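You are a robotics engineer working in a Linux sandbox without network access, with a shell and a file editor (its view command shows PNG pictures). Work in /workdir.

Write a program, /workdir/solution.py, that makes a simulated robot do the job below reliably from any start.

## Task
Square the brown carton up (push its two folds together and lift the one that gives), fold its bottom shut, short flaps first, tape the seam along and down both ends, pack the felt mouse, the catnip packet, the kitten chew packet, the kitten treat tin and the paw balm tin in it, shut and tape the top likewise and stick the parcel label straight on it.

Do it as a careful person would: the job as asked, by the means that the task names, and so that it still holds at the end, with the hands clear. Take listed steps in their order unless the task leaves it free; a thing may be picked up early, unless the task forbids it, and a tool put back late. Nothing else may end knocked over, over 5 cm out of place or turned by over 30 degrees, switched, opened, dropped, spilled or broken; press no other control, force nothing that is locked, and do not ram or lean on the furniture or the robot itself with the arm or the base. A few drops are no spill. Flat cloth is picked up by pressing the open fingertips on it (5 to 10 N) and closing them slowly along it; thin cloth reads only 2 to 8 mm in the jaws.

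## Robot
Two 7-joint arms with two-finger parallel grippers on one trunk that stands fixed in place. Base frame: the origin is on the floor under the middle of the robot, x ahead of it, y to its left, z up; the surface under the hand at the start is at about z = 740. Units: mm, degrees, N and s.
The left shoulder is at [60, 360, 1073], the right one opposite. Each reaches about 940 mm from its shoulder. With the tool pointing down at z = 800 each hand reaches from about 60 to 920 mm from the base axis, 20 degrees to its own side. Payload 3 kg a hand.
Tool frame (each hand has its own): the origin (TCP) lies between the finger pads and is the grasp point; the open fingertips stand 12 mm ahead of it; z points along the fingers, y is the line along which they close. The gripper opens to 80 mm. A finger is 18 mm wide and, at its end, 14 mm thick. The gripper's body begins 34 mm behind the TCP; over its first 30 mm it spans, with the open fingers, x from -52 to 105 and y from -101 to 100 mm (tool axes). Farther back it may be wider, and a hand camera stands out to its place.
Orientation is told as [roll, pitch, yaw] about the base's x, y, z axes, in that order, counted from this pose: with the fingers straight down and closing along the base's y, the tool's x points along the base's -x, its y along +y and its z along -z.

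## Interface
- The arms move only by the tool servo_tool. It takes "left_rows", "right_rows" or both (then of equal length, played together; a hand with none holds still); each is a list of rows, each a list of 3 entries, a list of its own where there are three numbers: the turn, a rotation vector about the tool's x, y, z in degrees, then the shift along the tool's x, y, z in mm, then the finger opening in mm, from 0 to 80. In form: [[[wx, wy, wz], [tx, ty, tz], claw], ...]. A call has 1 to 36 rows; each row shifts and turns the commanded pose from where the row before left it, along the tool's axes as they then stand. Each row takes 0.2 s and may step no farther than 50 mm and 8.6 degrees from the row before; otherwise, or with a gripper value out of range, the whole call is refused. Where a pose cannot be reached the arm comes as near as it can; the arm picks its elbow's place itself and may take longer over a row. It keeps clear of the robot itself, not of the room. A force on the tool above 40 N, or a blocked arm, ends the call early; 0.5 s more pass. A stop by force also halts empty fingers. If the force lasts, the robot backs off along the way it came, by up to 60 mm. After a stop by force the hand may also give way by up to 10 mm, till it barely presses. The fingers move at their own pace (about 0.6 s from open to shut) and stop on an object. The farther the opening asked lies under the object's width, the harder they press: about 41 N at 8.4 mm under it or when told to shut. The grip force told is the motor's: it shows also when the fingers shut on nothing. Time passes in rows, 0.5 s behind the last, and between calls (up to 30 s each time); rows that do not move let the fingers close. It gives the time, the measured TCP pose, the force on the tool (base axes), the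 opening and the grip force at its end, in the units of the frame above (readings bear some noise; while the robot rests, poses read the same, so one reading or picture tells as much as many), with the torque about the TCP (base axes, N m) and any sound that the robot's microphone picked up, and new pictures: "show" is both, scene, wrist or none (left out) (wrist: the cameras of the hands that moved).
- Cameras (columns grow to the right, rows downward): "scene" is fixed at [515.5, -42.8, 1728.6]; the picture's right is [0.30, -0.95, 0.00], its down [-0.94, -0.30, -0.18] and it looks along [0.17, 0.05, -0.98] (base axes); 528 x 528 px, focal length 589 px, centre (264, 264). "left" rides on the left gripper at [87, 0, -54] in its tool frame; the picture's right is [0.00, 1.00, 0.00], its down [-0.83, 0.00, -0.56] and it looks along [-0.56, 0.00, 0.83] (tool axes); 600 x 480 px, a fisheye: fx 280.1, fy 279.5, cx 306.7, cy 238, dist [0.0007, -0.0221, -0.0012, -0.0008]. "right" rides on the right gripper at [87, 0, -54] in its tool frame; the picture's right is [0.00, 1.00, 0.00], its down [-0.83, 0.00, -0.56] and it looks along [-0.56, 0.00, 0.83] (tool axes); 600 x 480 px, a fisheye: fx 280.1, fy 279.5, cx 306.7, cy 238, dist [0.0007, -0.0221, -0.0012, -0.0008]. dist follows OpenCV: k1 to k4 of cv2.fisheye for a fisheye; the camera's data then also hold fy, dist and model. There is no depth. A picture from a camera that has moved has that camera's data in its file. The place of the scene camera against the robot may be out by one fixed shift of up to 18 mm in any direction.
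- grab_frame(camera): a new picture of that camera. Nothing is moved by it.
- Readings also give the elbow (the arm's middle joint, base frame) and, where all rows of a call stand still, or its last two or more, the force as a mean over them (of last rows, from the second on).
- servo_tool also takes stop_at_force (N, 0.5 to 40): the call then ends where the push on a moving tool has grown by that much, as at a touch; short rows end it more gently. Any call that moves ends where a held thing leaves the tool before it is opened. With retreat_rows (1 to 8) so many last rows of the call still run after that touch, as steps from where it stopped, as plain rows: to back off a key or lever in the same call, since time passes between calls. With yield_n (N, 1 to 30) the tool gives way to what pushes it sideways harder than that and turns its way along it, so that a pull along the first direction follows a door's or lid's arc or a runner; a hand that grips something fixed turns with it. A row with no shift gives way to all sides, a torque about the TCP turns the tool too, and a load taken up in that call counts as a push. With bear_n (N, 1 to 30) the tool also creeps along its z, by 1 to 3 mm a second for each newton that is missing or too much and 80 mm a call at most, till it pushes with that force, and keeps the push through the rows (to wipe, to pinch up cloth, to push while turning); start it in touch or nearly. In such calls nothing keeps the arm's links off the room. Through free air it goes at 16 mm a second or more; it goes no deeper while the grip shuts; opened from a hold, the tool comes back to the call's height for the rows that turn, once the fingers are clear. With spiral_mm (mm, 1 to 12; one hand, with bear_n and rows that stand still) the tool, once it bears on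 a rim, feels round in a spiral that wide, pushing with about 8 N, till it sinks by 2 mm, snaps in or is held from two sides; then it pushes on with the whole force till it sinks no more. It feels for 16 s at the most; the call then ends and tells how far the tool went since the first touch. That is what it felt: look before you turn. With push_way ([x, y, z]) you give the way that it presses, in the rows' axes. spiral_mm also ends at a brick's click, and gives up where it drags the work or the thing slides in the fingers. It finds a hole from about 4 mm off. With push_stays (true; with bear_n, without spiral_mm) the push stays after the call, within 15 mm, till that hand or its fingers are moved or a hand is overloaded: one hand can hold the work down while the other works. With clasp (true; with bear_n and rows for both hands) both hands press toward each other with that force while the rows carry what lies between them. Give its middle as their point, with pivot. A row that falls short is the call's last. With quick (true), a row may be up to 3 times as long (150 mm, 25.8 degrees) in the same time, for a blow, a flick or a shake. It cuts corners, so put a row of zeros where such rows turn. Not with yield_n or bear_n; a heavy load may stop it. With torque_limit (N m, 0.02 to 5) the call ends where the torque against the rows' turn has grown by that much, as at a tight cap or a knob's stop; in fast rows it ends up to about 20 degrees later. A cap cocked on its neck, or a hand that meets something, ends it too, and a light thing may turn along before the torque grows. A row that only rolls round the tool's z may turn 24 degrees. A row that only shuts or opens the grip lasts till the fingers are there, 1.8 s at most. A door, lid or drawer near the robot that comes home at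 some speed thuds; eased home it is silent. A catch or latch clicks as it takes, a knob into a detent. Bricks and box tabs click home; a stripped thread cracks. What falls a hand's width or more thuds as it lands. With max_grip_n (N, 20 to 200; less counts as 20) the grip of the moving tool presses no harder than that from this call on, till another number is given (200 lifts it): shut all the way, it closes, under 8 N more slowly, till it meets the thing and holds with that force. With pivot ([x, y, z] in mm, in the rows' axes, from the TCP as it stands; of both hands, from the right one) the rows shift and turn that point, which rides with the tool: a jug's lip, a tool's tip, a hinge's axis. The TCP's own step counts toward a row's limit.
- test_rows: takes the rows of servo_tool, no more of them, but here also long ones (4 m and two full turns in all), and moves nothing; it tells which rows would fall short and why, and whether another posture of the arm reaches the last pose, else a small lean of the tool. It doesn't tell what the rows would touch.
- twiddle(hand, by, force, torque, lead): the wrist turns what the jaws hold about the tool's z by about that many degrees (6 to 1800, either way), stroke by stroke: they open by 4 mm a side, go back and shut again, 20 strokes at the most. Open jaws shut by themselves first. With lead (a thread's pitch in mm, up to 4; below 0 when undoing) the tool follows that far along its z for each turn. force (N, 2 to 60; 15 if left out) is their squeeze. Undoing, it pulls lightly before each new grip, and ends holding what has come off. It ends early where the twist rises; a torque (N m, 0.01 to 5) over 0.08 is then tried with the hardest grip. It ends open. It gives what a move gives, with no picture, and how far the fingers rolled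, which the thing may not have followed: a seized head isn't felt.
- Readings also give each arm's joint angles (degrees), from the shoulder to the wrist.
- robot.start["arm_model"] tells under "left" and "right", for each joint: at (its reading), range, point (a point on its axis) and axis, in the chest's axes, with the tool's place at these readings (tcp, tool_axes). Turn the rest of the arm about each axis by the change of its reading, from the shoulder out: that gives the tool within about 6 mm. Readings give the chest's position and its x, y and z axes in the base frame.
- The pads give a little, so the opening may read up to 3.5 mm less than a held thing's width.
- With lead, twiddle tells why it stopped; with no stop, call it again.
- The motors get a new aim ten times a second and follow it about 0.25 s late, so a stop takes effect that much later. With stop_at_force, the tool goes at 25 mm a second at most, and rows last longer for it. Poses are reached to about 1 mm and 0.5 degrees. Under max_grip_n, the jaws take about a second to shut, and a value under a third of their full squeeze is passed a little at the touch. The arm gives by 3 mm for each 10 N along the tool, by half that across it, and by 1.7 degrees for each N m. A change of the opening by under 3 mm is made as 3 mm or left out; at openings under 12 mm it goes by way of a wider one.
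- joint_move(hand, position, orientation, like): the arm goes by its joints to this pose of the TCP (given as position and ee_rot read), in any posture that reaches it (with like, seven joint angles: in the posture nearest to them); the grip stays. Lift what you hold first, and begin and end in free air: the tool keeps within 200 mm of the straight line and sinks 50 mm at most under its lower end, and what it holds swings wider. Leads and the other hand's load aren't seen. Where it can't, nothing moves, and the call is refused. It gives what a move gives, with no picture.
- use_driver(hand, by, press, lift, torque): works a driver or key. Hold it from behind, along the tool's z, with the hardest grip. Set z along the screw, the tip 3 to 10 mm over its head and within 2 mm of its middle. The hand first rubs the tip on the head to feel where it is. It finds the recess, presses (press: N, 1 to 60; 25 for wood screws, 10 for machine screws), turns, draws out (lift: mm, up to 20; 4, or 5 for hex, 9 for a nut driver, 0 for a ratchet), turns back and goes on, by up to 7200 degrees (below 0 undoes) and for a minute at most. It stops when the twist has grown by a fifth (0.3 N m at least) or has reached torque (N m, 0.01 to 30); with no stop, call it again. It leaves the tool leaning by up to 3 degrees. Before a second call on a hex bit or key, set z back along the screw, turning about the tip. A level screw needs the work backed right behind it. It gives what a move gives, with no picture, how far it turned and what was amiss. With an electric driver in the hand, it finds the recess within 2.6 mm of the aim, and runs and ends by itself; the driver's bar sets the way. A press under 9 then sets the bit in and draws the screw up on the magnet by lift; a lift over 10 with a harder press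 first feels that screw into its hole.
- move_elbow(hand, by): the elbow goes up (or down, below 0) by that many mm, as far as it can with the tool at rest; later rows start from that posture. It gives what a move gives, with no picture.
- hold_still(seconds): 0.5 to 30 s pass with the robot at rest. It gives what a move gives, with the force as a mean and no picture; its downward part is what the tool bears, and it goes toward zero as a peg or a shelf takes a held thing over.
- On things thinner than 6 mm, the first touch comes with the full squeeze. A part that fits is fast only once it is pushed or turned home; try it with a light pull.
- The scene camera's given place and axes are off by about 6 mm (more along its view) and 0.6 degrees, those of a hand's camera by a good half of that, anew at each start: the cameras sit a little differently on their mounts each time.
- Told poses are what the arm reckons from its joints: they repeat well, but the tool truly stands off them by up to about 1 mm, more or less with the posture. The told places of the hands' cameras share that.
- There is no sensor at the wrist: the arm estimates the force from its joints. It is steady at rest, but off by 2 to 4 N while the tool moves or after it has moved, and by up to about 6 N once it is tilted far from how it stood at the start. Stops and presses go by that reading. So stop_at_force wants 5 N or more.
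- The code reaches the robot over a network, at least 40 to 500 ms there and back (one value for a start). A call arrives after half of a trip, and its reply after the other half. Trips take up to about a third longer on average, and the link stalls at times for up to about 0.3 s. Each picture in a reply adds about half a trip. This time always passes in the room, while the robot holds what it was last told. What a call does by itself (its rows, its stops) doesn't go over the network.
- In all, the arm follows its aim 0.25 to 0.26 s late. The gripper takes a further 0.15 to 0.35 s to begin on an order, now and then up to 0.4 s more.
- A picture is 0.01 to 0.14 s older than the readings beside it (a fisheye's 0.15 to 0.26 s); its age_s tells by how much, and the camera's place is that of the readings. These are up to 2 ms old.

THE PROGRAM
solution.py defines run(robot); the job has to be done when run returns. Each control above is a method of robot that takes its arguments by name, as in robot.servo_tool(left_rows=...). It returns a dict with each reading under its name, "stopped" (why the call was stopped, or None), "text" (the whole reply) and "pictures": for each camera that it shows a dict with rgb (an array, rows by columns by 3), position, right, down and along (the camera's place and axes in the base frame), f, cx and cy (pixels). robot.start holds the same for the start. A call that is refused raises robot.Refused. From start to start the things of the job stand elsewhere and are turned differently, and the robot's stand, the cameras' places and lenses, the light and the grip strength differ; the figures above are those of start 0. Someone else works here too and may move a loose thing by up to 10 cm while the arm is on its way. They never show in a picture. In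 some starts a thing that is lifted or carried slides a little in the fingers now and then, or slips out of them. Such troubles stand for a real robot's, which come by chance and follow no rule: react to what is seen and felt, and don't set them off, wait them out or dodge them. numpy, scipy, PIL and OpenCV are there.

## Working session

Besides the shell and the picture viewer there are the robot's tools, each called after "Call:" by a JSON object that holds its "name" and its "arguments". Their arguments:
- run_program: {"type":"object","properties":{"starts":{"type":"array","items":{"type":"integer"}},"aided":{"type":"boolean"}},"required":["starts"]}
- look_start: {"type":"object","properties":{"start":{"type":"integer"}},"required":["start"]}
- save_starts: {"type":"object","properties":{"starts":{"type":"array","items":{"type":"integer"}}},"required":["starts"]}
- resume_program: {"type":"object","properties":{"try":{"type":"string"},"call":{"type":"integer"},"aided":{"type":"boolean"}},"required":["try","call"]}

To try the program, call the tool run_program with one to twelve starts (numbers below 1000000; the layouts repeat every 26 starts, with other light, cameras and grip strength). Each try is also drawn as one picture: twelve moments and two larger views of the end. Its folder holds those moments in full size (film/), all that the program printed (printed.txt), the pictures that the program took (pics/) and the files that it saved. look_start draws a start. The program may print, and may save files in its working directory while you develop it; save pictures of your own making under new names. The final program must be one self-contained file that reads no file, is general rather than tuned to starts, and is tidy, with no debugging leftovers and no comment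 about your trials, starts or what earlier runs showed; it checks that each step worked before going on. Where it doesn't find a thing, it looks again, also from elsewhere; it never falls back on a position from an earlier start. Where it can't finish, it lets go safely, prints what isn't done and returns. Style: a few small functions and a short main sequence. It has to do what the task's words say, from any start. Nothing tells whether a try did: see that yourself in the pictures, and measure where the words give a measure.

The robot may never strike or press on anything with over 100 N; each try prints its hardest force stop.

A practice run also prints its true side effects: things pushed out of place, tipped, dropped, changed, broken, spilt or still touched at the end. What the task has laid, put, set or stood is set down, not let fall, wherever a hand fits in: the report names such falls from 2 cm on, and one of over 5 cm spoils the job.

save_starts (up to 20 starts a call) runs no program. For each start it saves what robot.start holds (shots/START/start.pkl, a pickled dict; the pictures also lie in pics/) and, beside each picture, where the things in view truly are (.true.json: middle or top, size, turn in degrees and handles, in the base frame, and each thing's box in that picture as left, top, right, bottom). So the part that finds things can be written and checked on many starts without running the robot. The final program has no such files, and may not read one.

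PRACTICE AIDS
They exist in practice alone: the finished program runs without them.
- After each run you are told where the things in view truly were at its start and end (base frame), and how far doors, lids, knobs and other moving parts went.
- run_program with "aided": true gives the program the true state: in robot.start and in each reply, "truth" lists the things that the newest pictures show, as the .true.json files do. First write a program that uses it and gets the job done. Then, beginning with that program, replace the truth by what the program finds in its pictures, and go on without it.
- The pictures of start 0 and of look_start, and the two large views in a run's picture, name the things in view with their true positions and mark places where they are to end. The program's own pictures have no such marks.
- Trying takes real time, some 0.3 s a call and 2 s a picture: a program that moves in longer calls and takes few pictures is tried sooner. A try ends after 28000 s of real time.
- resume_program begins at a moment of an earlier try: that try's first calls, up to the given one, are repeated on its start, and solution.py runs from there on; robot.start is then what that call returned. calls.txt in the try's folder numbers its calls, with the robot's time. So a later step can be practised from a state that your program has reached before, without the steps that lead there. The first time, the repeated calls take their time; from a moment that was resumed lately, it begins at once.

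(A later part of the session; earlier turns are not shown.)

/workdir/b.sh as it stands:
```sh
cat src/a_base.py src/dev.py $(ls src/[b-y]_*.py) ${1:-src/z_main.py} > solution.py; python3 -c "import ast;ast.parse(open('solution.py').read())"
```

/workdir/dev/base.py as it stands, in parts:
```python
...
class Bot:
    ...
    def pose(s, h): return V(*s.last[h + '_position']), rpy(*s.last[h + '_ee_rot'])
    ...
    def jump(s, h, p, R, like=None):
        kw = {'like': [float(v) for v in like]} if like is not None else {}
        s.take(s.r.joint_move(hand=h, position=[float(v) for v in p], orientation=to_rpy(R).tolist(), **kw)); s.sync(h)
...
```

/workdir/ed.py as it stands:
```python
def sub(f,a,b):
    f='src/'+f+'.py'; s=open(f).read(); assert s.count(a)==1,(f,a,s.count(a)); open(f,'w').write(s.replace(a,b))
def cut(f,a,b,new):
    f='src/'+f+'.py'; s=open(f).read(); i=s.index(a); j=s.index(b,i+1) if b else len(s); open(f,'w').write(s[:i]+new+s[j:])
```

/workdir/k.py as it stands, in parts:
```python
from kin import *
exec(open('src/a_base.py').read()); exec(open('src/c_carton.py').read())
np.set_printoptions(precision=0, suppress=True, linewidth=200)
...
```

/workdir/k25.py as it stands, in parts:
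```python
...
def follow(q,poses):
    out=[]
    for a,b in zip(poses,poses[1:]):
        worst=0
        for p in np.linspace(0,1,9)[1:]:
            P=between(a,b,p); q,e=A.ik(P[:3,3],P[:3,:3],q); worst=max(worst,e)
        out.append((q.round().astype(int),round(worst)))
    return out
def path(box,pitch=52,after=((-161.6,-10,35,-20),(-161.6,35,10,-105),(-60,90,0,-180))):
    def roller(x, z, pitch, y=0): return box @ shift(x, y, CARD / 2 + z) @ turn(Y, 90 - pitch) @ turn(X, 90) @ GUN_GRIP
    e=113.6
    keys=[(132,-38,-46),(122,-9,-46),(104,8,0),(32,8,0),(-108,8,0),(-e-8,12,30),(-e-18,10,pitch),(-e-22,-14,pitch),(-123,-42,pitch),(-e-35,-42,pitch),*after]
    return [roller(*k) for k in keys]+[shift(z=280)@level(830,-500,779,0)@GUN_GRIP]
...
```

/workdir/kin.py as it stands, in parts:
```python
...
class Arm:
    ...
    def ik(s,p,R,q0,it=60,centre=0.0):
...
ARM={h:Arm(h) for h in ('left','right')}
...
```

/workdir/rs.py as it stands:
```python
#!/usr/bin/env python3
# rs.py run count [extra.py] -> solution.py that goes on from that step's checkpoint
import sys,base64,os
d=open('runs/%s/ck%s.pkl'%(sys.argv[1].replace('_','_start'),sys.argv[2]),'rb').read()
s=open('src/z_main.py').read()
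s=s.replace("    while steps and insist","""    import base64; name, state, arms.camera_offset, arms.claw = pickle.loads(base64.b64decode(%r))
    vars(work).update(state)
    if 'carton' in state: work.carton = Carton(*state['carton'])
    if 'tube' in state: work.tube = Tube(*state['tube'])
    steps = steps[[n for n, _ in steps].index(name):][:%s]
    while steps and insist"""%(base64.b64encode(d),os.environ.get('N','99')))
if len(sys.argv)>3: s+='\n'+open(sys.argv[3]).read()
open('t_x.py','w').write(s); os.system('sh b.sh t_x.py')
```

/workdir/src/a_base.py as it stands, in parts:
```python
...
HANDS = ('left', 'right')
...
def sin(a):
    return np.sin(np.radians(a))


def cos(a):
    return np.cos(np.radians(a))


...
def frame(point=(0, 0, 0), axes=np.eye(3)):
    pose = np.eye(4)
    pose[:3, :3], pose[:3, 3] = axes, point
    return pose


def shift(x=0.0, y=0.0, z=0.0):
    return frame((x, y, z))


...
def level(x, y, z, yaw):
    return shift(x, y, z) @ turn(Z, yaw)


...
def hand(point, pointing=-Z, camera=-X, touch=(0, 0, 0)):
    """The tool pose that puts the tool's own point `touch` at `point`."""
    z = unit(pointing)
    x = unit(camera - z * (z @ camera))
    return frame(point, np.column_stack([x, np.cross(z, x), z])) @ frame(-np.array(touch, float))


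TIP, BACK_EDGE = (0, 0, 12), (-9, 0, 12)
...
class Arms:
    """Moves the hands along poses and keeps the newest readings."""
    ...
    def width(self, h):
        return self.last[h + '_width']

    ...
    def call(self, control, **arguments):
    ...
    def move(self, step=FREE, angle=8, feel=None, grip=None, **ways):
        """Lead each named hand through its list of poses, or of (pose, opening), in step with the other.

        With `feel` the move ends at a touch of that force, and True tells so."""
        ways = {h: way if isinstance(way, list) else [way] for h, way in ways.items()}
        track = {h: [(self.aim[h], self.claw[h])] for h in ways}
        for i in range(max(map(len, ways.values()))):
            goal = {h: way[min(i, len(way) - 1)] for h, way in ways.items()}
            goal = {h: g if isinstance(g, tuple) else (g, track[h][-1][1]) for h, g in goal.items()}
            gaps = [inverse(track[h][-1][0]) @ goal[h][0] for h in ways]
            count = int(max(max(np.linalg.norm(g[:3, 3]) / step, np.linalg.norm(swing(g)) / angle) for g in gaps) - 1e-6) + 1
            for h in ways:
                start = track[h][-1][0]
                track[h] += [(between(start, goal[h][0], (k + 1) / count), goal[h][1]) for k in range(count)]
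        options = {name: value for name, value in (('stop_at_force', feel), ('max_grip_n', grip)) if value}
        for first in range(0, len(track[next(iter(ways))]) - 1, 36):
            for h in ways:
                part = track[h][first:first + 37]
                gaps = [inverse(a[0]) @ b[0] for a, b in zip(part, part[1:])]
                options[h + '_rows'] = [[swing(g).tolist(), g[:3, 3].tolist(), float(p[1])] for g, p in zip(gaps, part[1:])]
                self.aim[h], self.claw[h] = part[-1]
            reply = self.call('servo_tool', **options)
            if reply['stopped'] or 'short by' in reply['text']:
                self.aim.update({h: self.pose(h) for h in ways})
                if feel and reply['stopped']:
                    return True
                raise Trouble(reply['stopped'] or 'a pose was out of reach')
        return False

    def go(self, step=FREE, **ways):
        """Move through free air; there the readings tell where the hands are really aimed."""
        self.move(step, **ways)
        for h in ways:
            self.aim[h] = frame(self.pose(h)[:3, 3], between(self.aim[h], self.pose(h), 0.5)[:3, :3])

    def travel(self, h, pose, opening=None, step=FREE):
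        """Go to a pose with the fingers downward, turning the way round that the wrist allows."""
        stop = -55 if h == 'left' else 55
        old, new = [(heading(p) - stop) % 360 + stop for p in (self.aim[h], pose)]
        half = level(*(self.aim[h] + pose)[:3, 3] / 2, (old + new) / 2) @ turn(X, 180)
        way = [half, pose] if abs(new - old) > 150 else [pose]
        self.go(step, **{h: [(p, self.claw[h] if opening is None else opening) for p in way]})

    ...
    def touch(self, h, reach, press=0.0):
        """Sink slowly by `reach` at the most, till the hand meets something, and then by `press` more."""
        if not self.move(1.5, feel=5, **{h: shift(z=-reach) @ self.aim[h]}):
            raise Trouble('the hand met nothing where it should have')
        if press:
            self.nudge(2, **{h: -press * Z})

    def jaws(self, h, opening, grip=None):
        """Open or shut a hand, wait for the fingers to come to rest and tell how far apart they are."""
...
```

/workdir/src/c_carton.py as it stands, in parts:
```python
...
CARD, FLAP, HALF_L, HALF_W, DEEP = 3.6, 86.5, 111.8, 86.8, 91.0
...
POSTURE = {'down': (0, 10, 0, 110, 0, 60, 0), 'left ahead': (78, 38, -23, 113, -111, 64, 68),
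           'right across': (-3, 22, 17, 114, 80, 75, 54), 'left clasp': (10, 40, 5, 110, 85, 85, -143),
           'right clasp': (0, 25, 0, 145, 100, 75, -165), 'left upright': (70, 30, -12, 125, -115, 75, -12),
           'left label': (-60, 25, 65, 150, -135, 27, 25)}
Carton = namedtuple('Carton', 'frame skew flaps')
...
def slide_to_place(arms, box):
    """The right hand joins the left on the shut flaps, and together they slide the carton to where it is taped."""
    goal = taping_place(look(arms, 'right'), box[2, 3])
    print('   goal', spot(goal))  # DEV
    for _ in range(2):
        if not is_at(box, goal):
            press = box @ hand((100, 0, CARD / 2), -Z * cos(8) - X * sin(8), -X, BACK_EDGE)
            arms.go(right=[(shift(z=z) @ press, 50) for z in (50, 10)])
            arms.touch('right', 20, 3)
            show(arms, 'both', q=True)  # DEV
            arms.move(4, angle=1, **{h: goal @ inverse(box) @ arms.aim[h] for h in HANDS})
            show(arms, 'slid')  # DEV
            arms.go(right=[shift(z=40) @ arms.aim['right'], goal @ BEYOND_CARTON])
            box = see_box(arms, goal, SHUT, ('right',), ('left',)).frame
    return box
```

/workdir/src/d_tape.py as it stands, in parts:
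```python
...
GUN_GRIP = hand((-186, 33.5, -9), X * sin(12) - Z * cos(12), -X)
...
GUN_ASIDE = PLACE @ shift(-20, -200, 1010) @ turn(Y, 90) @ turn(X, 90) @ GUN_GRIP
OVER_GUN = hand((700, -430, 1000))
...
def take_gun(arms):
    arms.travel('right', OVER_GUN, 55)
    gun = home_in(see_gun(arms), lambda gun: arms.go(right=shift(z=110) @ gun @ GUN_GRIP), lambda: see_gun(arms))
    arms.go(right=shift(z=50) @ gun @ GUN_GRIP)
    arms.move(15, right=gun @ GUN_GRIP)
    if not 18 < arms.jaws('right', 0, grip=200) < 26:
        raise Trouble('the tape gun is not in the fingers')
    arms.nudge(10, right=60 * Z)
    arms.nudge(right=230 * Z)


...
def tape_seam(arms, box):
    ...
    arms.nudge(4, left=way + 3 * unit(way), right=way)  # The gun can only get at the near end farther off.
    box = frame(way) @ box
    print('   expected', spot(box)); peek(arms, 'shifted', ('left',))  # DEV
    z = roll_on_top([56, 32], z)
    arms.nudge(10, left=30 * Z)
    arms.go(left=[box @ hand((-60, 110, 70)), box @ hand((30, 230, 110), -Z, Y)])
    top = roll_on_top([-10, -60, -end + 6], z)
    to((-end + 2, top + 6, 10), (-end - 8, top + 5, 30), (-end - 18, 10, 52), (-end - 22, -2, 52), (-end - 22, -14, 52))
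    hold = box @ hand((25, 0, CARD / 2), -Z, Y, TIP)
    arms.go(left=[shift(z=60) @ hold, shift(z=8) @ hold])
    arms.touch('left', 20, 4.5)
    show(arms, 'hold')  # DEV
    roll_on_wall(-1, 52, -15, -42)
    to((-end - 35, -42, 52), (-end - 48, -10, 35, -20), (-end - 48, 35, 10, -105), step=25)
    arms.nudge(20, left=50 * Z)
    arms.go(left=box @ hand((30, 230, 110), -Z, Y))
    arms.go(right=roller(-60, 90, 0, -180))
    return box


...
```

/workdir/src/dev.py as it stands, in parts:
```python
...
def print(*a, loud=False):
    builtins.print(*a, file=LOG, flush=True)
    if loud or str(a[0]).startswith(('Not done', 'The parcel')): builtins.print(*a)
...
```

```bash
cd /workdir && sed -n '/^shut #/,$p' runs/084_start50/log.txt | cut -c1-200; grep -A1 "goal\|^both\|^slid\|expected\|^hold\|push\|behind" runs/084_start51/log.txt | grep -v "^--" | cut -c1-200
```

```text
shut #76 t=168 l[507.5 -93.5 930.9] F[-0.2  1.5  8.6] w50 r[ 657.2 -181.6  933.9] F[0.2 0.  9.5] w0
SEE 13 #80 t=174 carton [ 583.4 -119.4  -17.4    2.7   83.8   84.4   87.7   88.7] q0.21 err [0.6 1.1 0.6 0.6] bb90 fb89 lb89 lt0 rb89 
   goal (np.float64(575.3618442752845), np.float64(-112.94787914004598), np.float64(-19.999999999999996))
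both #84 t=183 l[507.2 -94.2 931.2] F[2.1 0.  0.5] w50 q[ 42  24   4 107  -2  49  28] r[ 671.5 -147.1  932.1] F[-1.6  0.1  5.9] w50 q[-30  48  60  96 -38  68  58]
slid #85 t=184 l[500.8 -84.1 931.1] F[ 0.5 -1.6  1.9] w50 r[ 663.1 -145.3  932.1] F[3.1 0.1 5.4] w50
SEE 14 #88 t=186 carton [ 576.1 -113.8  -19.8    3.    89.7   90.4   88.2   87.3] q0.23 err [0.2 0.9 0.2 0.7] bb87 fb87 lb89 lt0 rb89 
SEE 15 #90 t=189 tape gun [ 837.5 -505.8   -0.6] q0.31 err  
SEE 16 #92 t=191 tape gun [ 840.2 -505.5   -0.7] q0.31 err [-0.7  0.7] 
   #99 tight right [-34  72  60  69  34  53 118] tape_seam
  roller [131.6 -38.  -46. ] [ 0.3 -0.6  1. ] F [-1.3  0.6 -3.3] [-0.1, -0.03, -0.38] w 22.0  [-34  72  60  68  34  54 119]
  roller [131.6 -38.  -46. ] [ 0.5 -0.5  1.6] F [-1.4  0.6 -3.2] [-0.12, -0.01, -0.38] w 22.0  [-34  72  60  68  34  54 119]
  roller [129.1 -37.5 -46. ] [ 0.3 -0.6  1.5] F [-1.1  0.4 -3.3] [-0.03, -0.03, -0.31] w 22.0  [-34  70  58  69  36  54 118]
  roller [126.6 -37.  -46. ] [ 0.8 -0.7  1.7] F [-0.9  0.2 -3.4] [-0.02, -0.11, -0.23] w 22.0  [-34  70  58  70  36  54 118]
  roller [124.1 -36.5 -46. ] [ 2.6 -1.4  0.1] F [ 1.9 -0.8 -3. ] [-0.25, -0.41, -0.34] w 22.0  [-34  70  58  71  36  53 117]
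  roller [122.6 -36.  -46. ] [ 4.1 -1.5 -0.3] F [ 3.  -1.  -2.6] [-0.17, -0.51, -0.34] w 22.0  rip [-35  69  59  72  36  53 117]
  roller [122.6 -29.  -46. ] [ 3.8 -1.9 -0.3] F [ 2.3 -1.4 -2.7] [-0.26, -0.48, -0.19] w 22.0  [-35  69  59  72  36  53 117]
  roller [122.3 -22.  -46. ] [ 3.9 -1.7 -0.5] F [ 2.3 -1.5 -3. ] [-0.26, -0.57, -0.23] w 22.0  [-35  68  59  72  37  53 118]
  roller [122.1 -15.  -46. ] [ 4.  -1.5 -0.3] F [ 2.5 -1.5 -3.3] [-0.31, -0.57, -0.17] w 22.0  rip [-35  68  59  72  37  53 118]
  roller [122.  -9. -46.] [ 4.3 -1.1 -0.7] F [ 2.6 -1.5 -3.9] [-0.12, -0.58, -0.14] w 22.0  [-35  67  59  72  37  53 118]
  roller [107.6  17.   -5. ] [ 1.3 -1.2  0.7] F [-0.2  1.2 -3.2] [-0.04, 0.12, -0.19] w 22.0  rip [-56  46  79 109  52  31  75]
  roller [103.6  11.    0. ] [ 0.7 -1.3  2. ] F [0.2 1.4 0.8] [-0.1, 0.41, -0.25] w 22.0  [-60  46  83 114  54  27  68]
  roller [103.6   9.1   0. ] [ 0.7 -1.3  3.9] F [0.7 1.2 6.8] [-0.02, 0.38, -0.29] w 22.0  [-60  46  83 114  54  27  68]
  roller [103.6   9.1   0. ] [ 0.7 -1.3  4. ] F [0.6 1.2 6.8] [-0.03, 0.41, -0.27] w 22.0  [-60  46  83 114  54  27  68]
  roller [70.   9.1  0. ] [ 0.3 -0.7  3.8] F [0.1 0.9 6.6] [-0.08, 0.3, -0.14] w 22.0  rip [-64  46  88 120  58  24  65]
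  roller [64.  15.9  0. ] [ 1.3 -1.3  1.3] F [-0.5  1.6 -2.2] [-0.09, 0.17, -0.21] w 22.0  rip [-65  46  89 120  58  23  65]
   expected (np.float64(628.0), np.float64(-132.45731485859363), np.float64(-19.807579244963268))
peek shifted [ 582.5 -117.5  -20.     2. ] (array([-141.3,  389.7,   -9.3]), np.float64(20.0), 0) l F[-3.   0.3  0.1] w50.5 r F[-1.1  0.8 -2.4] w22.0
SEE 17 #117 t=232 shifted None q0.00 err  
  roller [56.   8.9  0. ] [ 1.  -0.6  4.2] F [0.6 0.7 4. ] [0.08, 0.21, -0.2] w 22.0  rip [-58  46  81 112  54  28  68]
  roller [32.   8.6  0. ] [ 0.3 -0.3  4.4] F [0.3 1.2 6.1] [0.17, 0.25, -0.21] w 22.0  rip [-62  46  85 116  57  26  66]
  roller [-10.    8.6   0. ] [ 0.4 -0.6  4.4] F [1.6 1.2 6.2] [0.1, 0.33, -0.15] w 22.0  rip [-67  48  92 124  60  21  64]
  roller [-60.    8.6   0. ] [ 1.  -0.7  4.3] F [1.1 0.5 7.5] [0.09, 0.37, -0.04] w 22.0  rip, rip [-71  50  99 132  65  15  59]
  roller [-107.6    8.9    0. ] [ 0.8 -1.2  4. ] F [ 1.  -0.3  5.2] [-0.03, 0.24, 0.0] w 22.0  rip, rip [-73  55 106 138  70   7  54]
  roller [-135.6  -14.    52. ] [ 9.1  1.8 13.4] F [-2.8  1.6 10.3] [-0.51, -1.19, -0.17] w 23.6  rip [-100   30  137  160  152   37  -55]
hold #129 t=262 l[ 651.8 -141.2  930.9] F[0.7 0.1 6.7] w50 r[ 387.2  -35.9 1053.3] F[-0.9  0.6  2.5] w23
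  roller [-131.6  -15.    52. ] [11.8  2.1 16.3] F [-1.5  1.2  3.5] [-0.17, -0.33, -0.29] w 23.2  [-100   29  136  160  151   38  -55]
  roller [-131.6  -15.    52. ] [11.9  1.9 16.4] F [-1.   0.8  3.3] [-0.18, -0.34, -0.28] w 23.2  [-100   29  136  160  151   38  -56]
  roller [-129.1  -15.5   52. ] [11.7  2.  16.8] F [-2.2  1.3  4.7] [-0.19, -0.28, -0.22] w 23.2  [-100   29  136  160  150   38  -55]
  roller [-126.6  -16.    52. ] [12.3  2.1 17.5] F [-1.7  0.6  4.2] [-0.2, -0.48, -0.27] w 23.2  rip [-100   29  135  159  150   38  -55]
  roller [-124.1  -16.5   52. ] [12.4  2.6 17.9] F [-2.3  0.8  4.6] [-0.09, -0.46, -0.33] w 23.2  [-100   28  135  159  149   38  -55]
  roller [-121.6  -17.    52. ] [12.2  2.7 18.4] F [-2.2  0.7  4.9] [-0.28, -0.63, -0.28] w 23.2  [-100   28  135  159  149   38  -55]
  roller [-119.1  -17.5   52. ] [12.8  2.6 18.8] F [-1.7  1.1  4.7] [-0.27, -0.62, -0.14] w 23.2  [-100   28  134  159  148   38  -54]
  roller [-116.6  -18.    52. ] [13.6  2.7 19.1] F [-1.5  0.8  5.5] [-0.31, -0.67, -0.27] w 23.2  [-100   28  134  158  148   38  -54]
  roller [-114.1  -18.5   52. ] [12.7  2.6 19.7] F [-1.5  1.2  5.3] [-0.27, -0.69, -0.17] w 23.2  [-100   28  134  158  147   38  -54]
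  roller [-111.6  -19.    52. ] [13.   2.5 20. ] F [-1.6  1.2  6.5] [-0.32, -0.77, -0.21] w 23.2  [-100   27  133  158  147   39  -54]
  roller [-109.1  -19.5   52. ] [13.2  2.9 20.8] F [-1.   1.2  6.6] [-0.32, -0.71, -0.21] w 23.2  rip [-100   27  133  158  147   39  -54]
  roller [-106.6  -20.    52. ] [14.5  2.8 21.3] F [-1.1  1.2  7.1] [-0.38, -0.84, -0.11] w 23.2  [-100   27  132  158  146   39  -53]
FAILED #141 t=271 the roller does not meet the carton's end | roll_on_wall:941 < tape_seam:963 < shut_and_tape:996
end #141 t=271 l[ 651.7 -141.3  930.9] F[ 1.1 -0.3  6.9] w50 q[ 32  53  14  59 -12  69 -64] r[ 415.6  -45.4 1049.6] F[-1.1  1.2  7.1] w23 q[-100   27  132  158  146   39  -53]
SEE 18 #144 t=271 failed None q0.00 err  
While trying to shut and tape its bottom: the roller does not meet the carton's end.
   #146 tight right [-114   63  134  172  131   15  -49] draw_back
   #146 NOTE right hand out of reach, approached as far as the arm can: row 9 (row 9: the arm would meet the robot's body; short by 5.0 mm and 0.0 degrees)
   #146 NOTE heard: snap
   #147 tight right [-88  78 111 126 164 -33 -65] draw_back
   #147 NOTE right hand out of reach, approached as far as the arm can: row 15 (row 15: joint 5, 6 at its end (1 is at the shoulder); short by 16.0 mm and 3.0 degrees)
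gun away #150 t=286 r[ 487.7 -263.7 1170.8] F[-0.6  1.7 -3.8] w22 q[-88  78 111 126 164 -33 -65]
   #151 tight right [-88  77 112 126 164 -33 -64] put_gun_back
   #151 NOTE right hand out of reach, approached as far as the arm can: row 1 (row 1: joint 5, 6 at its end (1 is at the shoulder); short by 18.0 mm and 7.0 degrees)
   #152 tight right [-88  76 113 125 164 -33 -63] put_gun_back
   #152 NOTE right hand out of reach, approached as far as the arm can: row 2 (row 2: joint 5, 6 at its end (1 is at the shoulder); short by 18.0 mm and 1.0 degrees)
gun away #153 t=289 r[ 487.8 -262.5 1185.7] F[-0.2  1.6 -2.9] w22 q[-88  76 113 125 164 -33 -63]
   #154 NOTE right hand out of reach, approached as far as the arm can: row 1 (row 1: joint 5, 6 at its end (1 is at the shoulder); short by 18.0 mm and 7.0 degrees)
   #155 NOTE right hand out of reach, approached as far as the arm can: row 2 (row 2: joint 5, 6 at its end (1 is at the shoulder); short by 19.0 mm and 1.0 degrees)
Not done: shut and tape its bottom, lay it over, stand it upright, pack the felt mouse, pack the catnip packet, pack the kitten chew packet, pack the kitten treat tin, pack the paw balm tin, shut and 
   goal (np.float64(581.0), np.float64(-115.0), np.float64(-19.999999999999996))
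SEE 14 #83 t=176 tape gun [ 801.2 -489.4    1.8] q0.33 err  
   expected (np.float64(628.0), np.float64(-136.28975671497844), np.float64(-19.37331667852479))
peek shifted [ 627.5 -137.1  -19.     2.3] (array([-183.4,  396. ,   -9.3]), np.float64(19.0), 0) l F[-2.3  2.4  7.7] w50.1 r F[ 1.1 -0.6 -6.2] w22.1
hold #122 t=248 l[ 652.6 -145.   930.9] F[-0.9  1.4  8.3] w50 r[ 385.2  -41.3 1047.8] F[ 1.7 -1.3 -5.9] w22
  roller [-131.6  -15.    52. ] [-0.2 -0.2  1.6] F [ 1.6 -1.4 -6.5] [0.05, 0.26, 0.29] w 22.1  [ -7 -34  48 166 150  59 -11]
   goal (np.float64(581.0), np.float64(-115.0), np.float64(-19.999999999999996))
both #362 t=688 l[514.3 -98.8 847. ] F[1.3 1.2 2.1] w50 q[ 44  34   1 105  -1  41  27] r[ 676.6 -152.7  848.1] F[-0.1 -1.6  6. ] w50 q[-26  54  54  96 -43  62  60]
slid #363 t=689 l[507.7 -88.9 847.4] F[2.5 0.2 1.1] w50 r[ 670.1 -147.9  848.4] F[ 6.  -2.   4.8] w50
SEE 47 #366 t=691 carton [ 584.8 -119.4  -19.6   -2.    89.2   89.5   90.7   90.2] q0.21 err [ 1.3  0.6 -0.6 -0. ] bb90 bt86 fb90 ft87 rb89 rt89 
   expected (np.float64(628.0), np.float64(-134.83277819495336), np.float64(-19.60345981761623))
peek shifted [ 585.9 -122.2  -20.    -2.7] (array([-146.1,  392.9,   -9.3]), np.float64(20.0), 0) l F[0.3 0.9 2.2] w50.1 r F[ 3.1 -1.7 -6.6] w22.1
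hold #410 t=768 l[ 653.1 -142.7  846.9] F[-0.8  1.5  8. ] w50 r[385.5 -39.1 967.5] F[ 2.7 -3.5 -1.8] w24
  roller [-131.6  -15.    52. ] [ 6.   0.5 11.6] F [ 1.5 -3.6 -0.8] [-0.16, -0.24, 0.12] w 24.1  rip [-77  19 108 162 149  54 -58]
```

```bash
cd /workdir && cat > t_y.py <<'E'
def run(robot):
    arms = Arms(robot); arms.claw['right'] = 0
    gun = level(837.5, -505.8, 779, -0.6); grip = gun @ GUN_GRIP
    def attempt(name, f):
        try:
            f(); print(name, 'ok', np.round(arms.last['right_joint angles']), arms.pose('right')[:3, 3], arms.width('right'), arms.last['clock'], arms.last['stopped'], loud=True); return True
        except Trouble as why:
            print(name, str(why)[:400], loud=True)
    for z in (380, 280, 200, 450):
        if attempt('jump %d' % z, lambda: arms.jump('right', shift(z=z) @ grip, POSTURE['down'])): return
    for o in ((0, 0, 0), (60, -80, 0), (60, -80, -80)):
        if attempt('aside %s' % (o,), lambda: arms.jump('right', frame(o) @ GUN_ASIDE, (-17, 3, 29, 125, 104, 52, 52))): break
    for by in (200, 200):
        attempt('elbow', lambda: print(arms.call('move_elbow', hand='right', by=by)['text'][:200], loud=True))
    arms.aim['right'] = arms.pose('right')
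    attempt('over', lambda: arms.move(right=shift(z=280) @ grip))
E
sh b.sh t_y.py
```

```text
(no output)
```

Call:
{"name": "resume_program", "arguments": {"try": "084_start50", "call": 150}}

```text
start 50: the program ran to its end; ended at 289 s after 10 calls; force stops 0; side effects: gift gun is still touched; picture: runs/085_start50/film.png
truly, at the start (base frame, mm): brown carton middle [675.0, -8.0, 742.0], turned -88.0 degrees; felt mouse middle [661.0, 173.0, 762.0], turned 0.0 degrees; brown carton inside top [635.0, -10.0, 828.0], turned -88.0 degrees; catnip packet middle [836.0, 313.0, 766.0], turned -88.0 degrees; kitten chew packet middle [752.0, 315.0, 767.0], turned -93.0 degrees; kitten treat tin middle [836.0, 193.0, 771.0], turned -90.0 degrees; paw balm tin middle [756.0, 215.0, 764.0], turned -90.0 degrees; parcel label middle [583.0, 297.0, 825.0], turned -90.0 degrees; brown carton back bottom flap middle [592.0, -182.0, 752.0], turned to 0.0 degrees (shut 90.0, open 0.0); brown carton right bottom flap middle [597.0, -207.0, 745.0], turned to -0.0 degrees (shut 90.0, open 0.0); brown carton back wall middle [681.0, -178.0, 752.0], turned to 178.0 degrees (shut 90.0, open 0.0); brown carton right wall middle [682.0, -204.0, 745.0], turned to 2.0 degrees (shut 90.0, open 0.0); label feeder middle [609.0, 297.0, 787.0], turned -90.0 degrees; brown carton front bottom flap middle [586.0, -12.0, 742.0], turned to 0.0 degrees (shut 90.0, open 0.0); brown carton left bottom flap middle [589.0, 13.0, 749.0], turned to 0.0 degrees (shut 90.0, open 0.0); brown carton back top flap middle [770.0, -175.0, 752.0], turned to 0.0 degrees (shut 90.0, open 0.0)
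truly, at the end (base frame, mm): brown carton middle [550.0, -199.0, 871.0], turned -20.0 degrees; felt mouse middle [661.0, 173.0, 762.0], turned 0.0 degrees; brown carton inside top [579.0, -117.0, 911.0], turned -20.0 degrees; catnip packet middle [836.0, 313.0, 766.0], turned -88.0 degrees; kitten chew packet middle [752.0, 315.0, 767.0], turned -93.0 degrees; kitten treat tin middle [836.0, 193.0, 771.0], turned -90.0 degrees; paw balm tin middle [756.0, 215.0, 764.0], turned -90.0 degrees; parcel label middle [583.0, 297.0, 825.0], turned -90.0 degrees; blue tape gun middle [510.0, -281.0, 1131.0], turned -21.0 degrees; brown carton front bottom flap middle [564.0, -158.0, 917.0], turned to 90.0 degrees (shut 90.0, open 0.0); brown carton left bottom flap middle [517.0, -96.0, 913.0], turned to 89.8 degrees (shut 90.0, open 0.0); label feeder middle [609.0, 297.0, 787.0], turned -90.0 degrees; brown carton back bottom flap middle [600.0, -78.0, 917.0], turned to 90.1 degrees (shut 90.0, open 0.0); brown carton left wall middle [477.0, -80.0, 871.0], turned to 87.7 degrees (shut 90.0, open 0.0); goods board middle [700.0, 255.0, 745.0], turned -90.0 degrees; brown carton back wall middle [615.0, -38.0, 871.0], turned to 92.3 degrees (shut 90.0, open 0.0)
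truly, parts that move: brown carton back bottom flap turns from 90 (shut) to 0 (open) degrees: 0 at the start, -35.4 to 90.2 on the way, 90.1 at the end; brown carton right bottom flap turns from 90 (shut) to 0 (open) degrees: -0 at the start, -0 to 91.5 on the way, 89.8 at the end; brown carton back wall turns from 90 (shut) to 0 (open) degrees: 178 at the start, 54.9 to 178 on the way, 92.3 at the end; brown carton right wall turns from 90 (shut) to 0 (open) degrees: 2 at the start, 2 to 125.1 on the way, 87.7 at the end; brown carton front bottom flap turns from 90 (shut) to 0 (open) degrees: 0 at the start, -1.5 to 90.2 on the way, 90 at the end; brown carton left bottom flap turns from 90 (shut) to 0 (open) degrees: 0 at the start, 0 to 91.8 on the way, 89.8 at the end; brown carton back top flap turns from 90 (shut) to 0 (open) degrees: 0 at the start, -0.7 to 1.1 on the way, 1 at the end; brown carton right top flap turns from 90 (shut) to 0 (open) degrees: -0 at the start, -0 to -0 on the way, -0 at the end
jump 380 the robot refused a move: it found no way there; nothing moved
jump 280 the robot refused a move: it found no way there; nothing moved
jump 200 the robot refused a move: it found no way there; nothing moved
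jump 450 the robot refused a move: it found no way there; nothing moved
aside (0, 0, 0) the robot refused a move: it found no way there; nothing moved
aside (60, -80, 0) the robot refused a move: it found no way there; nothing moved
aside (60, -80, -80) the robot refused a move: it found no way there; nothing moved
clock: 287.3
left_position: [600.2, 380.0, 1100.3]
left_ee_rot: [-0.1, 0.2, -0.2]
left_wrist_force: [0.5, -0.2, -0.6]
left_moment: [0.05, 0.13, -0.25]
left_width: 50.5
left_grip_force: 0.1
left_joint 
elbow ok [-88.  78. 111. 126. 164. -33. -65.] [ 487.6 -263.5 1170.7] 22.0 287.3 None
clock: 288.2
left_position: [600.2, 380.0, 1100.3]
left_ee_rot: [-0.1, 0.2, -0.2]
left_wrist_force: [0.6, -0.2, -0.6]
left_moment: [0.05, 0.14, -0.25]
left_width: 50.5
left_grip_force: 0.1
left_joint 
elbow ok [-88.  78. 111. 126. 164. -33. -65.] [ 487.6 -263.5 1170.7] 22.0 288.2 None
over a pose was out of reach
```

```bash
cd /workdir && cat > e1.py <<'E'
from ed import *
sub('a_base','self.aim.update({h: self.pose(h) for h in ways})',"self.aim.update({h: self.pose(h) for h in (HANDS if reply['stopped'] else ways)})")
sub('c_carton','''hand((100, 0, CARD / 2), -Z * cos(8) - X * sin(8), -X, BACK_EDGE)
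            arms.go(right=[(shift(z=z) @ press, 50) for z in (50, 10)])
            arms.touch('right', 20, 3)
''','''hand((100, -38, -2.5), -Z * cos(8) - X * sin(8), -X, BACK_EDGE)
            arms.go(right=[(shift(z=z) @ press, 50) for z in (50, 14)])
            arms.move(2, right=press)
''')
sub('d_tape',"""    arms.travel('right', OVER_GUN, 55)
""","""    arms.jump('right', OVER_GUN, POSTURE['right gun'])
    arms.jaws('right', 55)
""")
sub('c_carton',"""150, -135, 27, 25)}""","""150, -135, 27, 25), 'right gun': (-19, 20, 15, 105, -5, 55, -5)}""")
E
python3 e1.py && sh b.sh; grep "gun over" runs/084_start51/log.txt; python3 - <<'E'
from kin import *
A=ARM['right']; print(A.ik(np.array([700,-430,1000.]),np.diag([-1,1,-1.]),[-19,20,15,105,-5,55,-5]))
E
```

```text
gun over #137 t=269 r[ 611.5 -458.9 1048.1] F[ 1.4 -2.  -2.9] w22 q[-16  -2   6 127   3  43 -15]
(array([-18.78004342,  20.76659715,  14.01716495, 101.80786371,
        -5.80067334,  58.12085334,  -2.56423055]), np.float64(0.0007154096391203345))
```

```bash
cd /workdir && grep STEP runs/084_start51/log.txt | tail -2; N=9 python3 rs.py 084_51 $(grep STEP runs/084_start51/log.txt | tail -1 | sed 's/STEP #\([0-9]*\).*/\1/')
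```

```text
STEP #302 t=563 pack the paw balm tin
STEP #329 t=606 shut and tape its top
```

Call:
{"name": "resume_program", "arguments": {"try": "084_start51", "call": 329, "aided": true}}

```text
start 51: the program ran to its end; ended at 887 s after 142 calls; force stops 0; side effects: none; picture: runs/086_start51/film.png
truly, at the start (base frame, mm): brown carton middle [636.0, -2.0, 742.0], turned -100.0 degrees; felt mouse middle [661.0, 173.0, 762.0], turned 0.0 degrees; brown carton inside top [597.0, 5.0, 828.0], turned -100.0 degrees; catnip packet middle [836.0, 313.0, 766.0], turned -88.0 degrees; kitten chew packet middle [752.0, 315.0, 767.0], turned -93.0 degrees; kitten treat tin middle [836.0, 193.0, 771.0], turned -90.0 degrees; paw balm tin middle [756.0, 215.0, 764.0], turned -90.0 degrees; parcel label middle [583.0, 297.0, 825.0], turned -90.0 degrees; label feeder middle [609.0, 297.0, 787.0], turned -90.0 degrees; brown carton back wall middle [605.0, -169.0, 752.0], turned to 178.0 degrees (shut 90.0, open 0.0); brown carton back top flap middle [693.0, -185.0, 752.0], turned to 0.0 degrees (shut 90.0, open 0.0); brown carton right wall middle [601.0, -194.0, 745.0], turned to 2.0 degrees (shut 90.0, open 0.0); brown carton right top flap middle [684.0, -209.0, 745.0], turned to -0.0 degrees (shut 90.0, open 0.0); brown carton back bottom flap middle [518.0, -153.0, 752.0], turned to 0.0 degrees (shut 90.0, open 0.0); brown carton right bottom flap middle [517.0, -178.0, 745.0], turned to -0.0 degrees (shut 90.0, open 0.0); brown carton left wall middle [641.0, 23.0, 749.0], turned to 2.0 degrees (shut 90.0, open 0.0)
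truly, at the end (base frame, mm): brown carton middle [601.0, -217.0, 787.0], turned 160.0 degrees; parcel label middle [614.0, -174.0, 835.0], turned -110.0 degrees; label feeder middle [609.0, 297.0, 787.0], turned -90.0 degrees; brown carton front top flap middle [616.0, -177.0, 833.0], turned to 90.2 degrees (shut 90.0, open 0.0); blue tape gun middle [658.0, -440.0, 779.0], turned 2.0 degrees; brown carton left top flap middle [692.0, -159.0, 829.0], turned to 89.9 degrees (shut 90.0, open 0.0); tape gun board middle [664.0, -443.0, 745.0], turned -90.0 degrees; brown carton right top flap middle [564.0, -110.0, 829.0], turned to 89.9 degrees (shut 90.0, open 0.0); goods board middle [700.0, 255.0, 745.0], turned -90.0 degrees; brown carton back top flap middle [639.0, -92.0, 833.0], turned to 90.2 degrees (shut 90.0, open 0.0); brown carton left wall middle [733.0, -172.0, 787.0], turned to 87.7 degrees (shut 90.0, open 0.0); brown carton right wall middle [522.0, -97.0, 787.0], turned to 87.7 degrees (shut 90.0, open 0.0)
truly, parts that move: brown carton back wall turns from 90 (shut) to 0 (open) degrees: 178 at the start, 55.2 to 178 on the way, 92.3 at the end; brown carton back top flap turns from 90 (shut) to 0 (open) degrees: 0 at the start, -35.1 to 90.3 on the way, 90.2 at the end; brown carton right wall turns from 90 (shut) to 0 (open) degrees: 2 at the start, 2 to 124.8 on the way, 87.7 at the end; brown carton right top flap turns from 90 (shut) to 0 (open) degrees: -0 at the start, -1.1 to 91.6 on the way, 89.9 at the end; brown carton back bottom flap turns from 90 (shut) to 0 (open) degrees: 0 at the start, -34.6 to 90.3 on the way, 90 at the end; brown carton right bottom flap turns from 90 (shut) to 0 (open) degrees: -0 at the start, -0 to 91.5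 on the way, 89.7 at the end; brown carton left wall turns from 90 (shut) to 0 (open) degrees: 2 at the start, 2 to 124.8 on the way, 87.7 at the end; brown carton left bottom flap turns from 90 (shut) to 0 (open) degrees: 0 at the start, 0 to 91.5 on the way, 89.7 at the end
peek labelled [ 627.6 -134.4  -20.    -2.2] (array([  0.8, -41.9,   0.7]), np.float64(0.0), 0) l F[ 0.  -0.2  2.1] w13.8 r F[ 3.1  0.1 -1.7] w43.9
The parcel is done.
```

```bash
cd /workdir; sed -n '/^shut #/,$p' runs/086_start51/log.txt | cut -c1-170
```

```text
shut #25 t=672 l[513.8 -98.7 846.6] F[ 0.   0.  11.1] w50 r[ 663.7 -187.   849.4] F[2.2 0.  8.1] w0
SEE 6 #29 t=677 carton [ 589.7 -124.7  -19.2   -2.    85.8   88.5   88.5   89.5] q0.22 err [ 0.9  1.2 -0.2  0.4] bb90 bt90 fb90 ft89 rb89 rt89 
   goal (np.float64(581.0), np.float64(-115.0), np.float64(-19.999999999999996))
both #32 t=683 l[513.8 -98.7 846.7] F[ 0.1  0.1 11.2] w50 q[ 44  34   1 106  -1  40  27] r[ 664.9 -190.7  847.8] F[-1.7 -0.7  6.7] w50 q[-12  38  30 103 -18  51  45]
slid #33 t=684 l[507.  -90.1 846.9] F[ 3.4 -3.1  8.3] w50 r[ 657.6 -183.5  847.8] F[ 3.4 -3.7  5.5] w50
SEE 7 #36 t=686 carton [ 582.1 -116.   -19.2   -1.8   89.7   89.9   88.1   89.3] q0.24 err [ 0.8  2.  -0.2  0.3] bb90 bt90 fb90 ft89 rb89 rt89 
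SEE 8 #39 t=690 tape gun [ 797.4 -483.1    2. ] q0.33 err  
SEE 9 #41 t=692 tape gun [ 800.3 -481.3    3.1] q0.32 err [-0.7  1.6] 
  roller [131.6 -38.  -46. ] [-0.6 -0.9  0. ] F [ 3.  -0.3 -4.5] [-0.12, -0.09, 0.16] w 22.1  [-13  69  21  57  70  70 106]
  roller [131.6 -38.  -46. ] [-0.6 -0.9 -0.1] F [ 3.  -0.4 -4.5] [-0.14, -0.09, 0.16] w 22.1  [-13  69  21  57  70  70 106]
  roller [129.1 -37.5 -46. ] [ 0.5 -0.7  1. ] F [ 3.7 -1.  -4.8] [-0.09, -0.17, 0.3] w 22.1  [-13  68  21  58  70  70 106]
  roller [126.6 -37.  -46. ] [-0.4 -0.4  0.5] F [ 3.3 -1.5 -5.8] [0.0, -0.21, 0.34] w 22.1  [-13  67  21  59  70  70 105]
  roller [124.1 -36.5 -46. ] [ 1.2 -1.3 -0.8] F [ 6.  -3.4 -7. ] [-0.01, -0.48, 0.28] w 22.1  [-13  67  21  60  70  69 104]
  roller [122.1 -36.  -46. ] [ 3.  -1.6 -1.4] F [ 7.4 -4.  -6.5] [-0.16, -0.68, 0.29] w 22.1  rip [-13  66  21  61  70  69 103]
  roller [121.9 -29.  -46. ] [ 2.3 -1.5 -1.7] F [ 7.4 -3.5 -6.8] [-0.11, -0.68, 0.33] w 22.1  [-14  65  21  62  70  69 104]
  roller [121. -22. -46.] [ 2.6 -1.3 -1.9] F [ 7.2 -3.6 -5.5] [-0.11, -0.51, 0.29] w 22.1  [-14  64  21  63  70  69 104]
  roller [120.4 -15.  -46. ] [ 2.9 -0.8 -1.8] F [ 7.6 -3.7 -5.9] [-0.11, -0.56, 0.36] w 22.2  rip [-14  63  22  63  70  69 104]
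  roller [120.  -9. -46.] [ 2.8 -0.8 -2.1] F [ 8.8 -3.2 -3.7] [-0.3, -0.49, 0.34] w 22.2  [-14  63  22  64  70  69 104]
  roller [107.6  17.   -5. ] [ 0.3 -1.5  0.7] F [ 3.3 -2.4 -6.4] [0.15, 0.0, 0.35] w 22.1  rip [-21  28  30 106  86  55  55]
  roller [103.6  11.    0. ] [ 0.2 -1.3  1.8] F [ 4.2 -1.6 -2.5] [0.14, 0.17, 0.36] w 22.1  [-22  26  31 110  89  55  48]
  roller [103.6   8.5   0. ] [ 0.2 -1.1  4.1] F [ 4.6 -1.5  4.3] [0.02, 0.31, 0.34] w 22.1  [-22  26  31 110  89  54  48]
  roller [103.6   8.2   0. ] [ 0.2 -1.1  4.3] F [ 4.7 -1.5  4.4] [0.02, 0.3, 0.34] w 22.1  [-22  26  31 110  89  54  48]
  roller [70.  8.  0.] [ 0.5 -1.5  4.5] F [ 3.8 -2.6  5.2] [-0.28, 0.42, 0.4] w 22.1  rip [-22  21  32 116  92  55  46]
  roller [64. 15.  0.] [ 0.3 -0.7  0.9] F [ 2.  -2.2 -5.6] [0.06, 0.12, 0.17] w 22.1  [-23  20  32 118  94  55  45]
   expected (np.float64(628.0), np.float64(-131.96640030469683), np.float64(-19.1867067071155))
peek shifted [ 627.5 -134.   -19.    -2. ] (array([-182.4,  393.1,   -9.3]), np.float64(19.0), 0) l F[-5.2  0.9  9.5] w49.9 r F[ 3.4 -1.7 -6.3] w22.1
SEE 10 #66 t=731 shifted None q0.00 err  
  roller [56.  8.  0.] [ 0.9 -0.8  4.5] F [ 5.9 -1.1  2.3] [0.13, 0.2, 0.41] w 22.1  rip [-21  25  31 110  90  54  48]
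  roller [32.   7.7  0. ] [ 1.4 -1.6  4.8] F [ 3.5 -2.2  3.8] [0.08, 0.29, 0.34] w 22.1  rip [-22  22  32 115  92  54  46]
  roller [-10.    7.7   0. ] [ 0.7 -1.9  4.8] F [ 2.7 -1.2  6.5] [-0.12, 0.34, 0.14] w 22.1  rip [-22  16  33 122  97  55  43]
  roller [-60.    8.1   0. ] [ 1.1 -1.4  4.1] F [ 5.9 -3.5  2.8] [0.06, 0.36, 0.31] w 22.1  rip, rip [-22   9  35 131 103  56  40]
  roller [-107.6    7.7    0. ] [ 1.2 -0.9  4.9] F [ 4.8 -1.9  5. ] [0.2, 0.33, 0.39] w 22.1  rip [-22   2  36 138 109  58  38]
  roller [-135.6  -14.    52. ] [ 0.4 -1.1  1.2] F [ 3.3 -1.3 -5. ] [0.05, 0.25, 0.32] w 22.1  [-14 -12  53 165 154  66 -34]
hold #78 t=761 l[ 652.5 -140.   846.5] F[0.7 1.9 7.3] w50 r[385.  -38.9 963.4] F[ 2.8 -1.6 -4.8] w22
  roller [-131.6  -15.    52. ] [ 0.  -0.8  0.5] F [ 2.3 -1.6 -5.2] [0.1, 0.2, 0.31] w 22.1  [-15 -10  53 164 153  66 -36]
  roller [-131.6  -15.    52. ] [-0.1 -0.5  0.1] F [ 3.  -1.9 -5.1] [0.08, 0.17, 0.38] w 22.1  [-15 -10  53 164 153  66 -36]
  roller [-129.1  -15.5   52. ] [-0.1 -0.1  0.1] F [ 2.9 -2.4 -5.8] [0.19, 0.14, 0.35] w 22.1  [-15 -10  53 164 153  66 -36]
  roller [-126.6  -16.    52. ] [-0.9 -0.3 -0.3] F [ 3.3 -3.5 -7.1] [0.29, 0.16, 0.44] w 22.1  [-15  -9  53 164 152  66 -36]
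  roller [-124.1  -16.5   52. ] [-3.3  0.1 -1.3] F [-0.5 -3.1 -5.5] [0.29, 0.46, 0.39] w 22.1  [-16  -9  52 164 152  66 -36]
  roller [-123.6  -23.5   52. ] [-2.8  0.3 -1. ] F [-0.6 -1.2 -5.1] [0.22, 0.5, 0.43] w 22.1  rip [-17  -6  52 163 151  67 -38]
  roller [-122.6  -30.5   52. ] [-3.1 -0.1 -1.6] F [-0.1 -1.9 -4.3] [0.19, 0.69, 0.39] w 22.1  [-17  -3  52 163 150  67 -40]
  roller [-121.9  -37.5   52. ] [-3.6  0.7 -1.8] F [ 0.2 -0.5 -4.2] [0.35, 0.66, 0.45] w 22.1  rip [-18  -1  52 162 150  67 -42]
  roller [-121.7  -42.    52. ] [-3.2  0.3 -1.1] F [-3.3 -1.  -2.1] [0.17, 0.83, 0.11] w 22.1  [-18   1  52 162 149  67 -44]
   #88 NOTE the left forearm leant on something, up to 11 N
   #88 NOTE heard: snap
  roller [-161.6   35.    10.  -105. ] [ 0.6 -0.5  0.2] F [ 2.6 -1.2 -4.5] [-0.11, 0.26, 0.1] w 22.1  snap [-20 -28  26 163 108  73  34]
gun away #91 t=776 r[ 546.6 -284.7 1111.1] F[ 2.6 -1.7 -5.2] w22 q[-30 -11  16 141  86  80  50]
gun over #92 t=780 r[ 614.3 -459.2 1048.8] F[ 1.8 -0.9 -2.7] w22 q[-27  -1  16 127   4  44 -16]
SEE 11 #100 t=797 carton [ 629.9 -134.6  -20.    -2.5   88.9   89.5   89.4   89.6] q0.16 err [ 1.4 -0.6 -1.  -0.5] bt90 ft90 lb89 lt90 rb89 rt90 
    tape [0.6 0.6 0.6 0.5 0.5 0.5]
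    tape [0.5 0.4 0.5]
    tape [0.5 0.5 0.5 0.5 0.5 0.5]
    tape [0.5 0.5 0.5]
STEP #102 t=797 stick the label on
SEE 12 #105 t=804 label [583.7 298.   -0.2] q0.46 err [0.7 1. ] 
pinch #111 t=817 l[536.3 298.3 841.7] F[ 2.1  2.3 11.3] w7
SEE 13 #118 t=826 carton [ 629.5 -134.6  -19.5   -2.1   90.    89.6   88.7   89.1] q0.18 err [ 1.  -0.6 -0.5 -0.2] bt90 fb90 ft90 lb89 lt90 rt90 
held -0.9 #126 t=847 l[ 576.3 -159.4  863.2] F[1.  1.5 0.7] w1 q[ -10   75   73  101 -121   61   -4] r[ 659.3 -190.6  850.1] F[-0.9 -0.7  5. ] w44 q[ -21   51   43   89  
dabbed #133 t=873 l[ 633.5  170.9 1014.1] F[ 0.2 -0.2  2.3] w14 q[ -67   66   92  130 -104   50  -33] r[ 570.3 -158.7  853.4] F[ 0.8 -2.2 -2.2] w44 q[ -22   27   42  126 
peek labelled [ 627.6 -134.4  -20.    -2.2] (array([  0.8, -41.9,   0.7]), np.float64(0.0), 0) l F[ 0.  -0.2  2.1] w13.8 r F[ 3.1  0.1 -1.7] w43.9
SEE 14 #135 t=874 labelled None q0.00 err  
SEE 15 #136 t=874 label on the carton [ 615.5 -175.4  -20.3] q0.49 err [ 1.5 -1.4] 
SEE 16 #137 t=874 carton [ 628.2 -136.1  -19.8   -1.8   90.    89.8   92.1   91.3] q0.22 err [ 0.6 -1.8  0.2  0.4] bt90 fb90 ft90 lb89 lt89 rt89 
   label at 1.3757251035328864 -41.22440918728638 -0.4922969087915468
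The parcel is done.
```

```bash
cd /workdir && cat > k31.py <<'E'
from k25 import *
for after in (((-161.6,-10,35,-20),(-161.6,35,10,-105),(-60,90,0,-180)),((-161.6,-10,42,-25),(-161.6,35,20,-105),(-60,90,0,-180))):
  for yaw in (-22,-18):
    for z in (916.5,832.5):
        P=path(level(628,-134,z,yaw),after=after)[2:]; q,_=A.ik(P[0][:3,3],P[0][:3,:3],[-21,25,31,110,90,54,48])
        o=follow(q,P); print(yaw,z,*['%s%s'%(o[i][0],'!%d'%o[i][1] if o[i][1]>1 else '') for i in (4,6,7,8,9)])
L=ARM['left']
for x in (25,45,55):
  for z in (916.5,832.5):
    for dz in (0,60):
      P=level(628,-142,z,-22)@hand((x,0,dz),-Z,Y,TIP); print(x,z,dz,L.ik(P[:3,3],P[:3,:3],[32,53,14,59,-12,69,-64])[0].round())
E
python3 k31.py
```

```text
-22 916.5 [-11 -36  57 164 157  57 -10] [-12 -33  61 165 162  59 -16] [ -6 -39  44 164 141  55  14] [-11 -40  20 161 105  67  49] [-21 -20   8 140  86  79  62]
-22 832.5 [-15 -10  56 163 159  64 -37] [-17  -1  58 163 160  67 -46] [-12 -22  49 165 148  61  -6] [-18 -29  28 164 113  70  35] [-30 -14  17 144  89  78  50]
-18 916.5 [ -9 -37  52 167 149  62  -9] [-10 -34  55 168 154  64 -14] [ -7 -40  40 166 133  61  15] [-16 -37  19 159 100  74  48] [-25 -16  10 136  83  83  61]
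-18 832.5 [-15 -12  53 166 152  68 -34] [-18  -3  55 166 152  69 -43] [-13 -23  46 167 140  66  -4] [-22 -27  27 162 106  75  34] [-33  -9  19 140  85  82  50]
-22 916.5 [-11 -36  57 164 157  57 -10] [-12 -33  61 165 162  59 -16] [ -4 -42  47 167 147  55   6] [ -6 -47  21 166 110  62  42] [-19 -20   6 140  85  78  62]
-22 832.5 [-15 -10  56 163 159  64 -37] [-17  -1  58 163 160  67 -46] [-10 -23  52 167 155  63 -15] [-13 -37  29 170 120  68  26] [-29 -13  15 144  89  78  50]
-18 916.5 [ -9 -37  52 167 149  62  -9] [-10 -34  55 168 154  64 -14] [ -4 -44  43 170 140  61   8] [-12 -46  19 166 104  71  41] [-24 -16   9 136  83  83  61]
-18 832.5 [-15 -12  53 166 152  68 -34] [-18  -3  55 166 152  69 -43] [-11 -24  48 170 146  67 -13] [-18 -35  27 169 112  74  25] [-32  -9  18 140  85  82  50]
25 916.5 0 [ 33.  55.  14.  56. -13.  70. -66.]
25 916.5 60 [ 34.  53.  15.  50. -12.  78. -67.]
25 832.5 0 [ 33.  61.  14.  57. -13.  63. -66.]
25 832.5 60 [ 33.  57.  14.  57. -13.  68. -66.]
45 916.5 0 [ 35.  64.  14.  39. -13.  78. -68.]
45 916.5 60 [ 40.  65.   1.  28.  -1.  87. -71.]
45 832.5 0 [ 35.  69.  13.  42. -13.  70. -68.]
45 832.5 60 [ 35.  65.  14.  41. -13.  75. -68.]
55 916.5 0 [ 40.  78.   0.  12.  -0.  89. -72.]
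55 916.5 60 [ 40.  65.   1.  29.  -1.  86. -72.]
55 832.5 0 [ 40.  84.   1.  14.  -1.  82. -72.]
55 832.5 60 [ 40.  71.   0.  28.  -0.  80. -72.]
```

```bash
cd /workdir && cat > e1.py <<'E'
from ed import *
sub('d_tape','hand((25, 0, CARD / 2)','hand((35, 0, CARD / 2)')
sub('d_tape','[shift(z=60) @ hold, shift(z=8) @ hold]','[shift(z=45) @ hold, shift(z=8) @ hold]')
sub('d_tape','(-end - 48, -10, 35, -20), (-end - 48, 35, 10, -105)','(-end - 48, -10, 40, -25), (-end - 48, 35, 15, -105)')
E
python3 e1.py && sh b.sh
```

```text
(no output)
```

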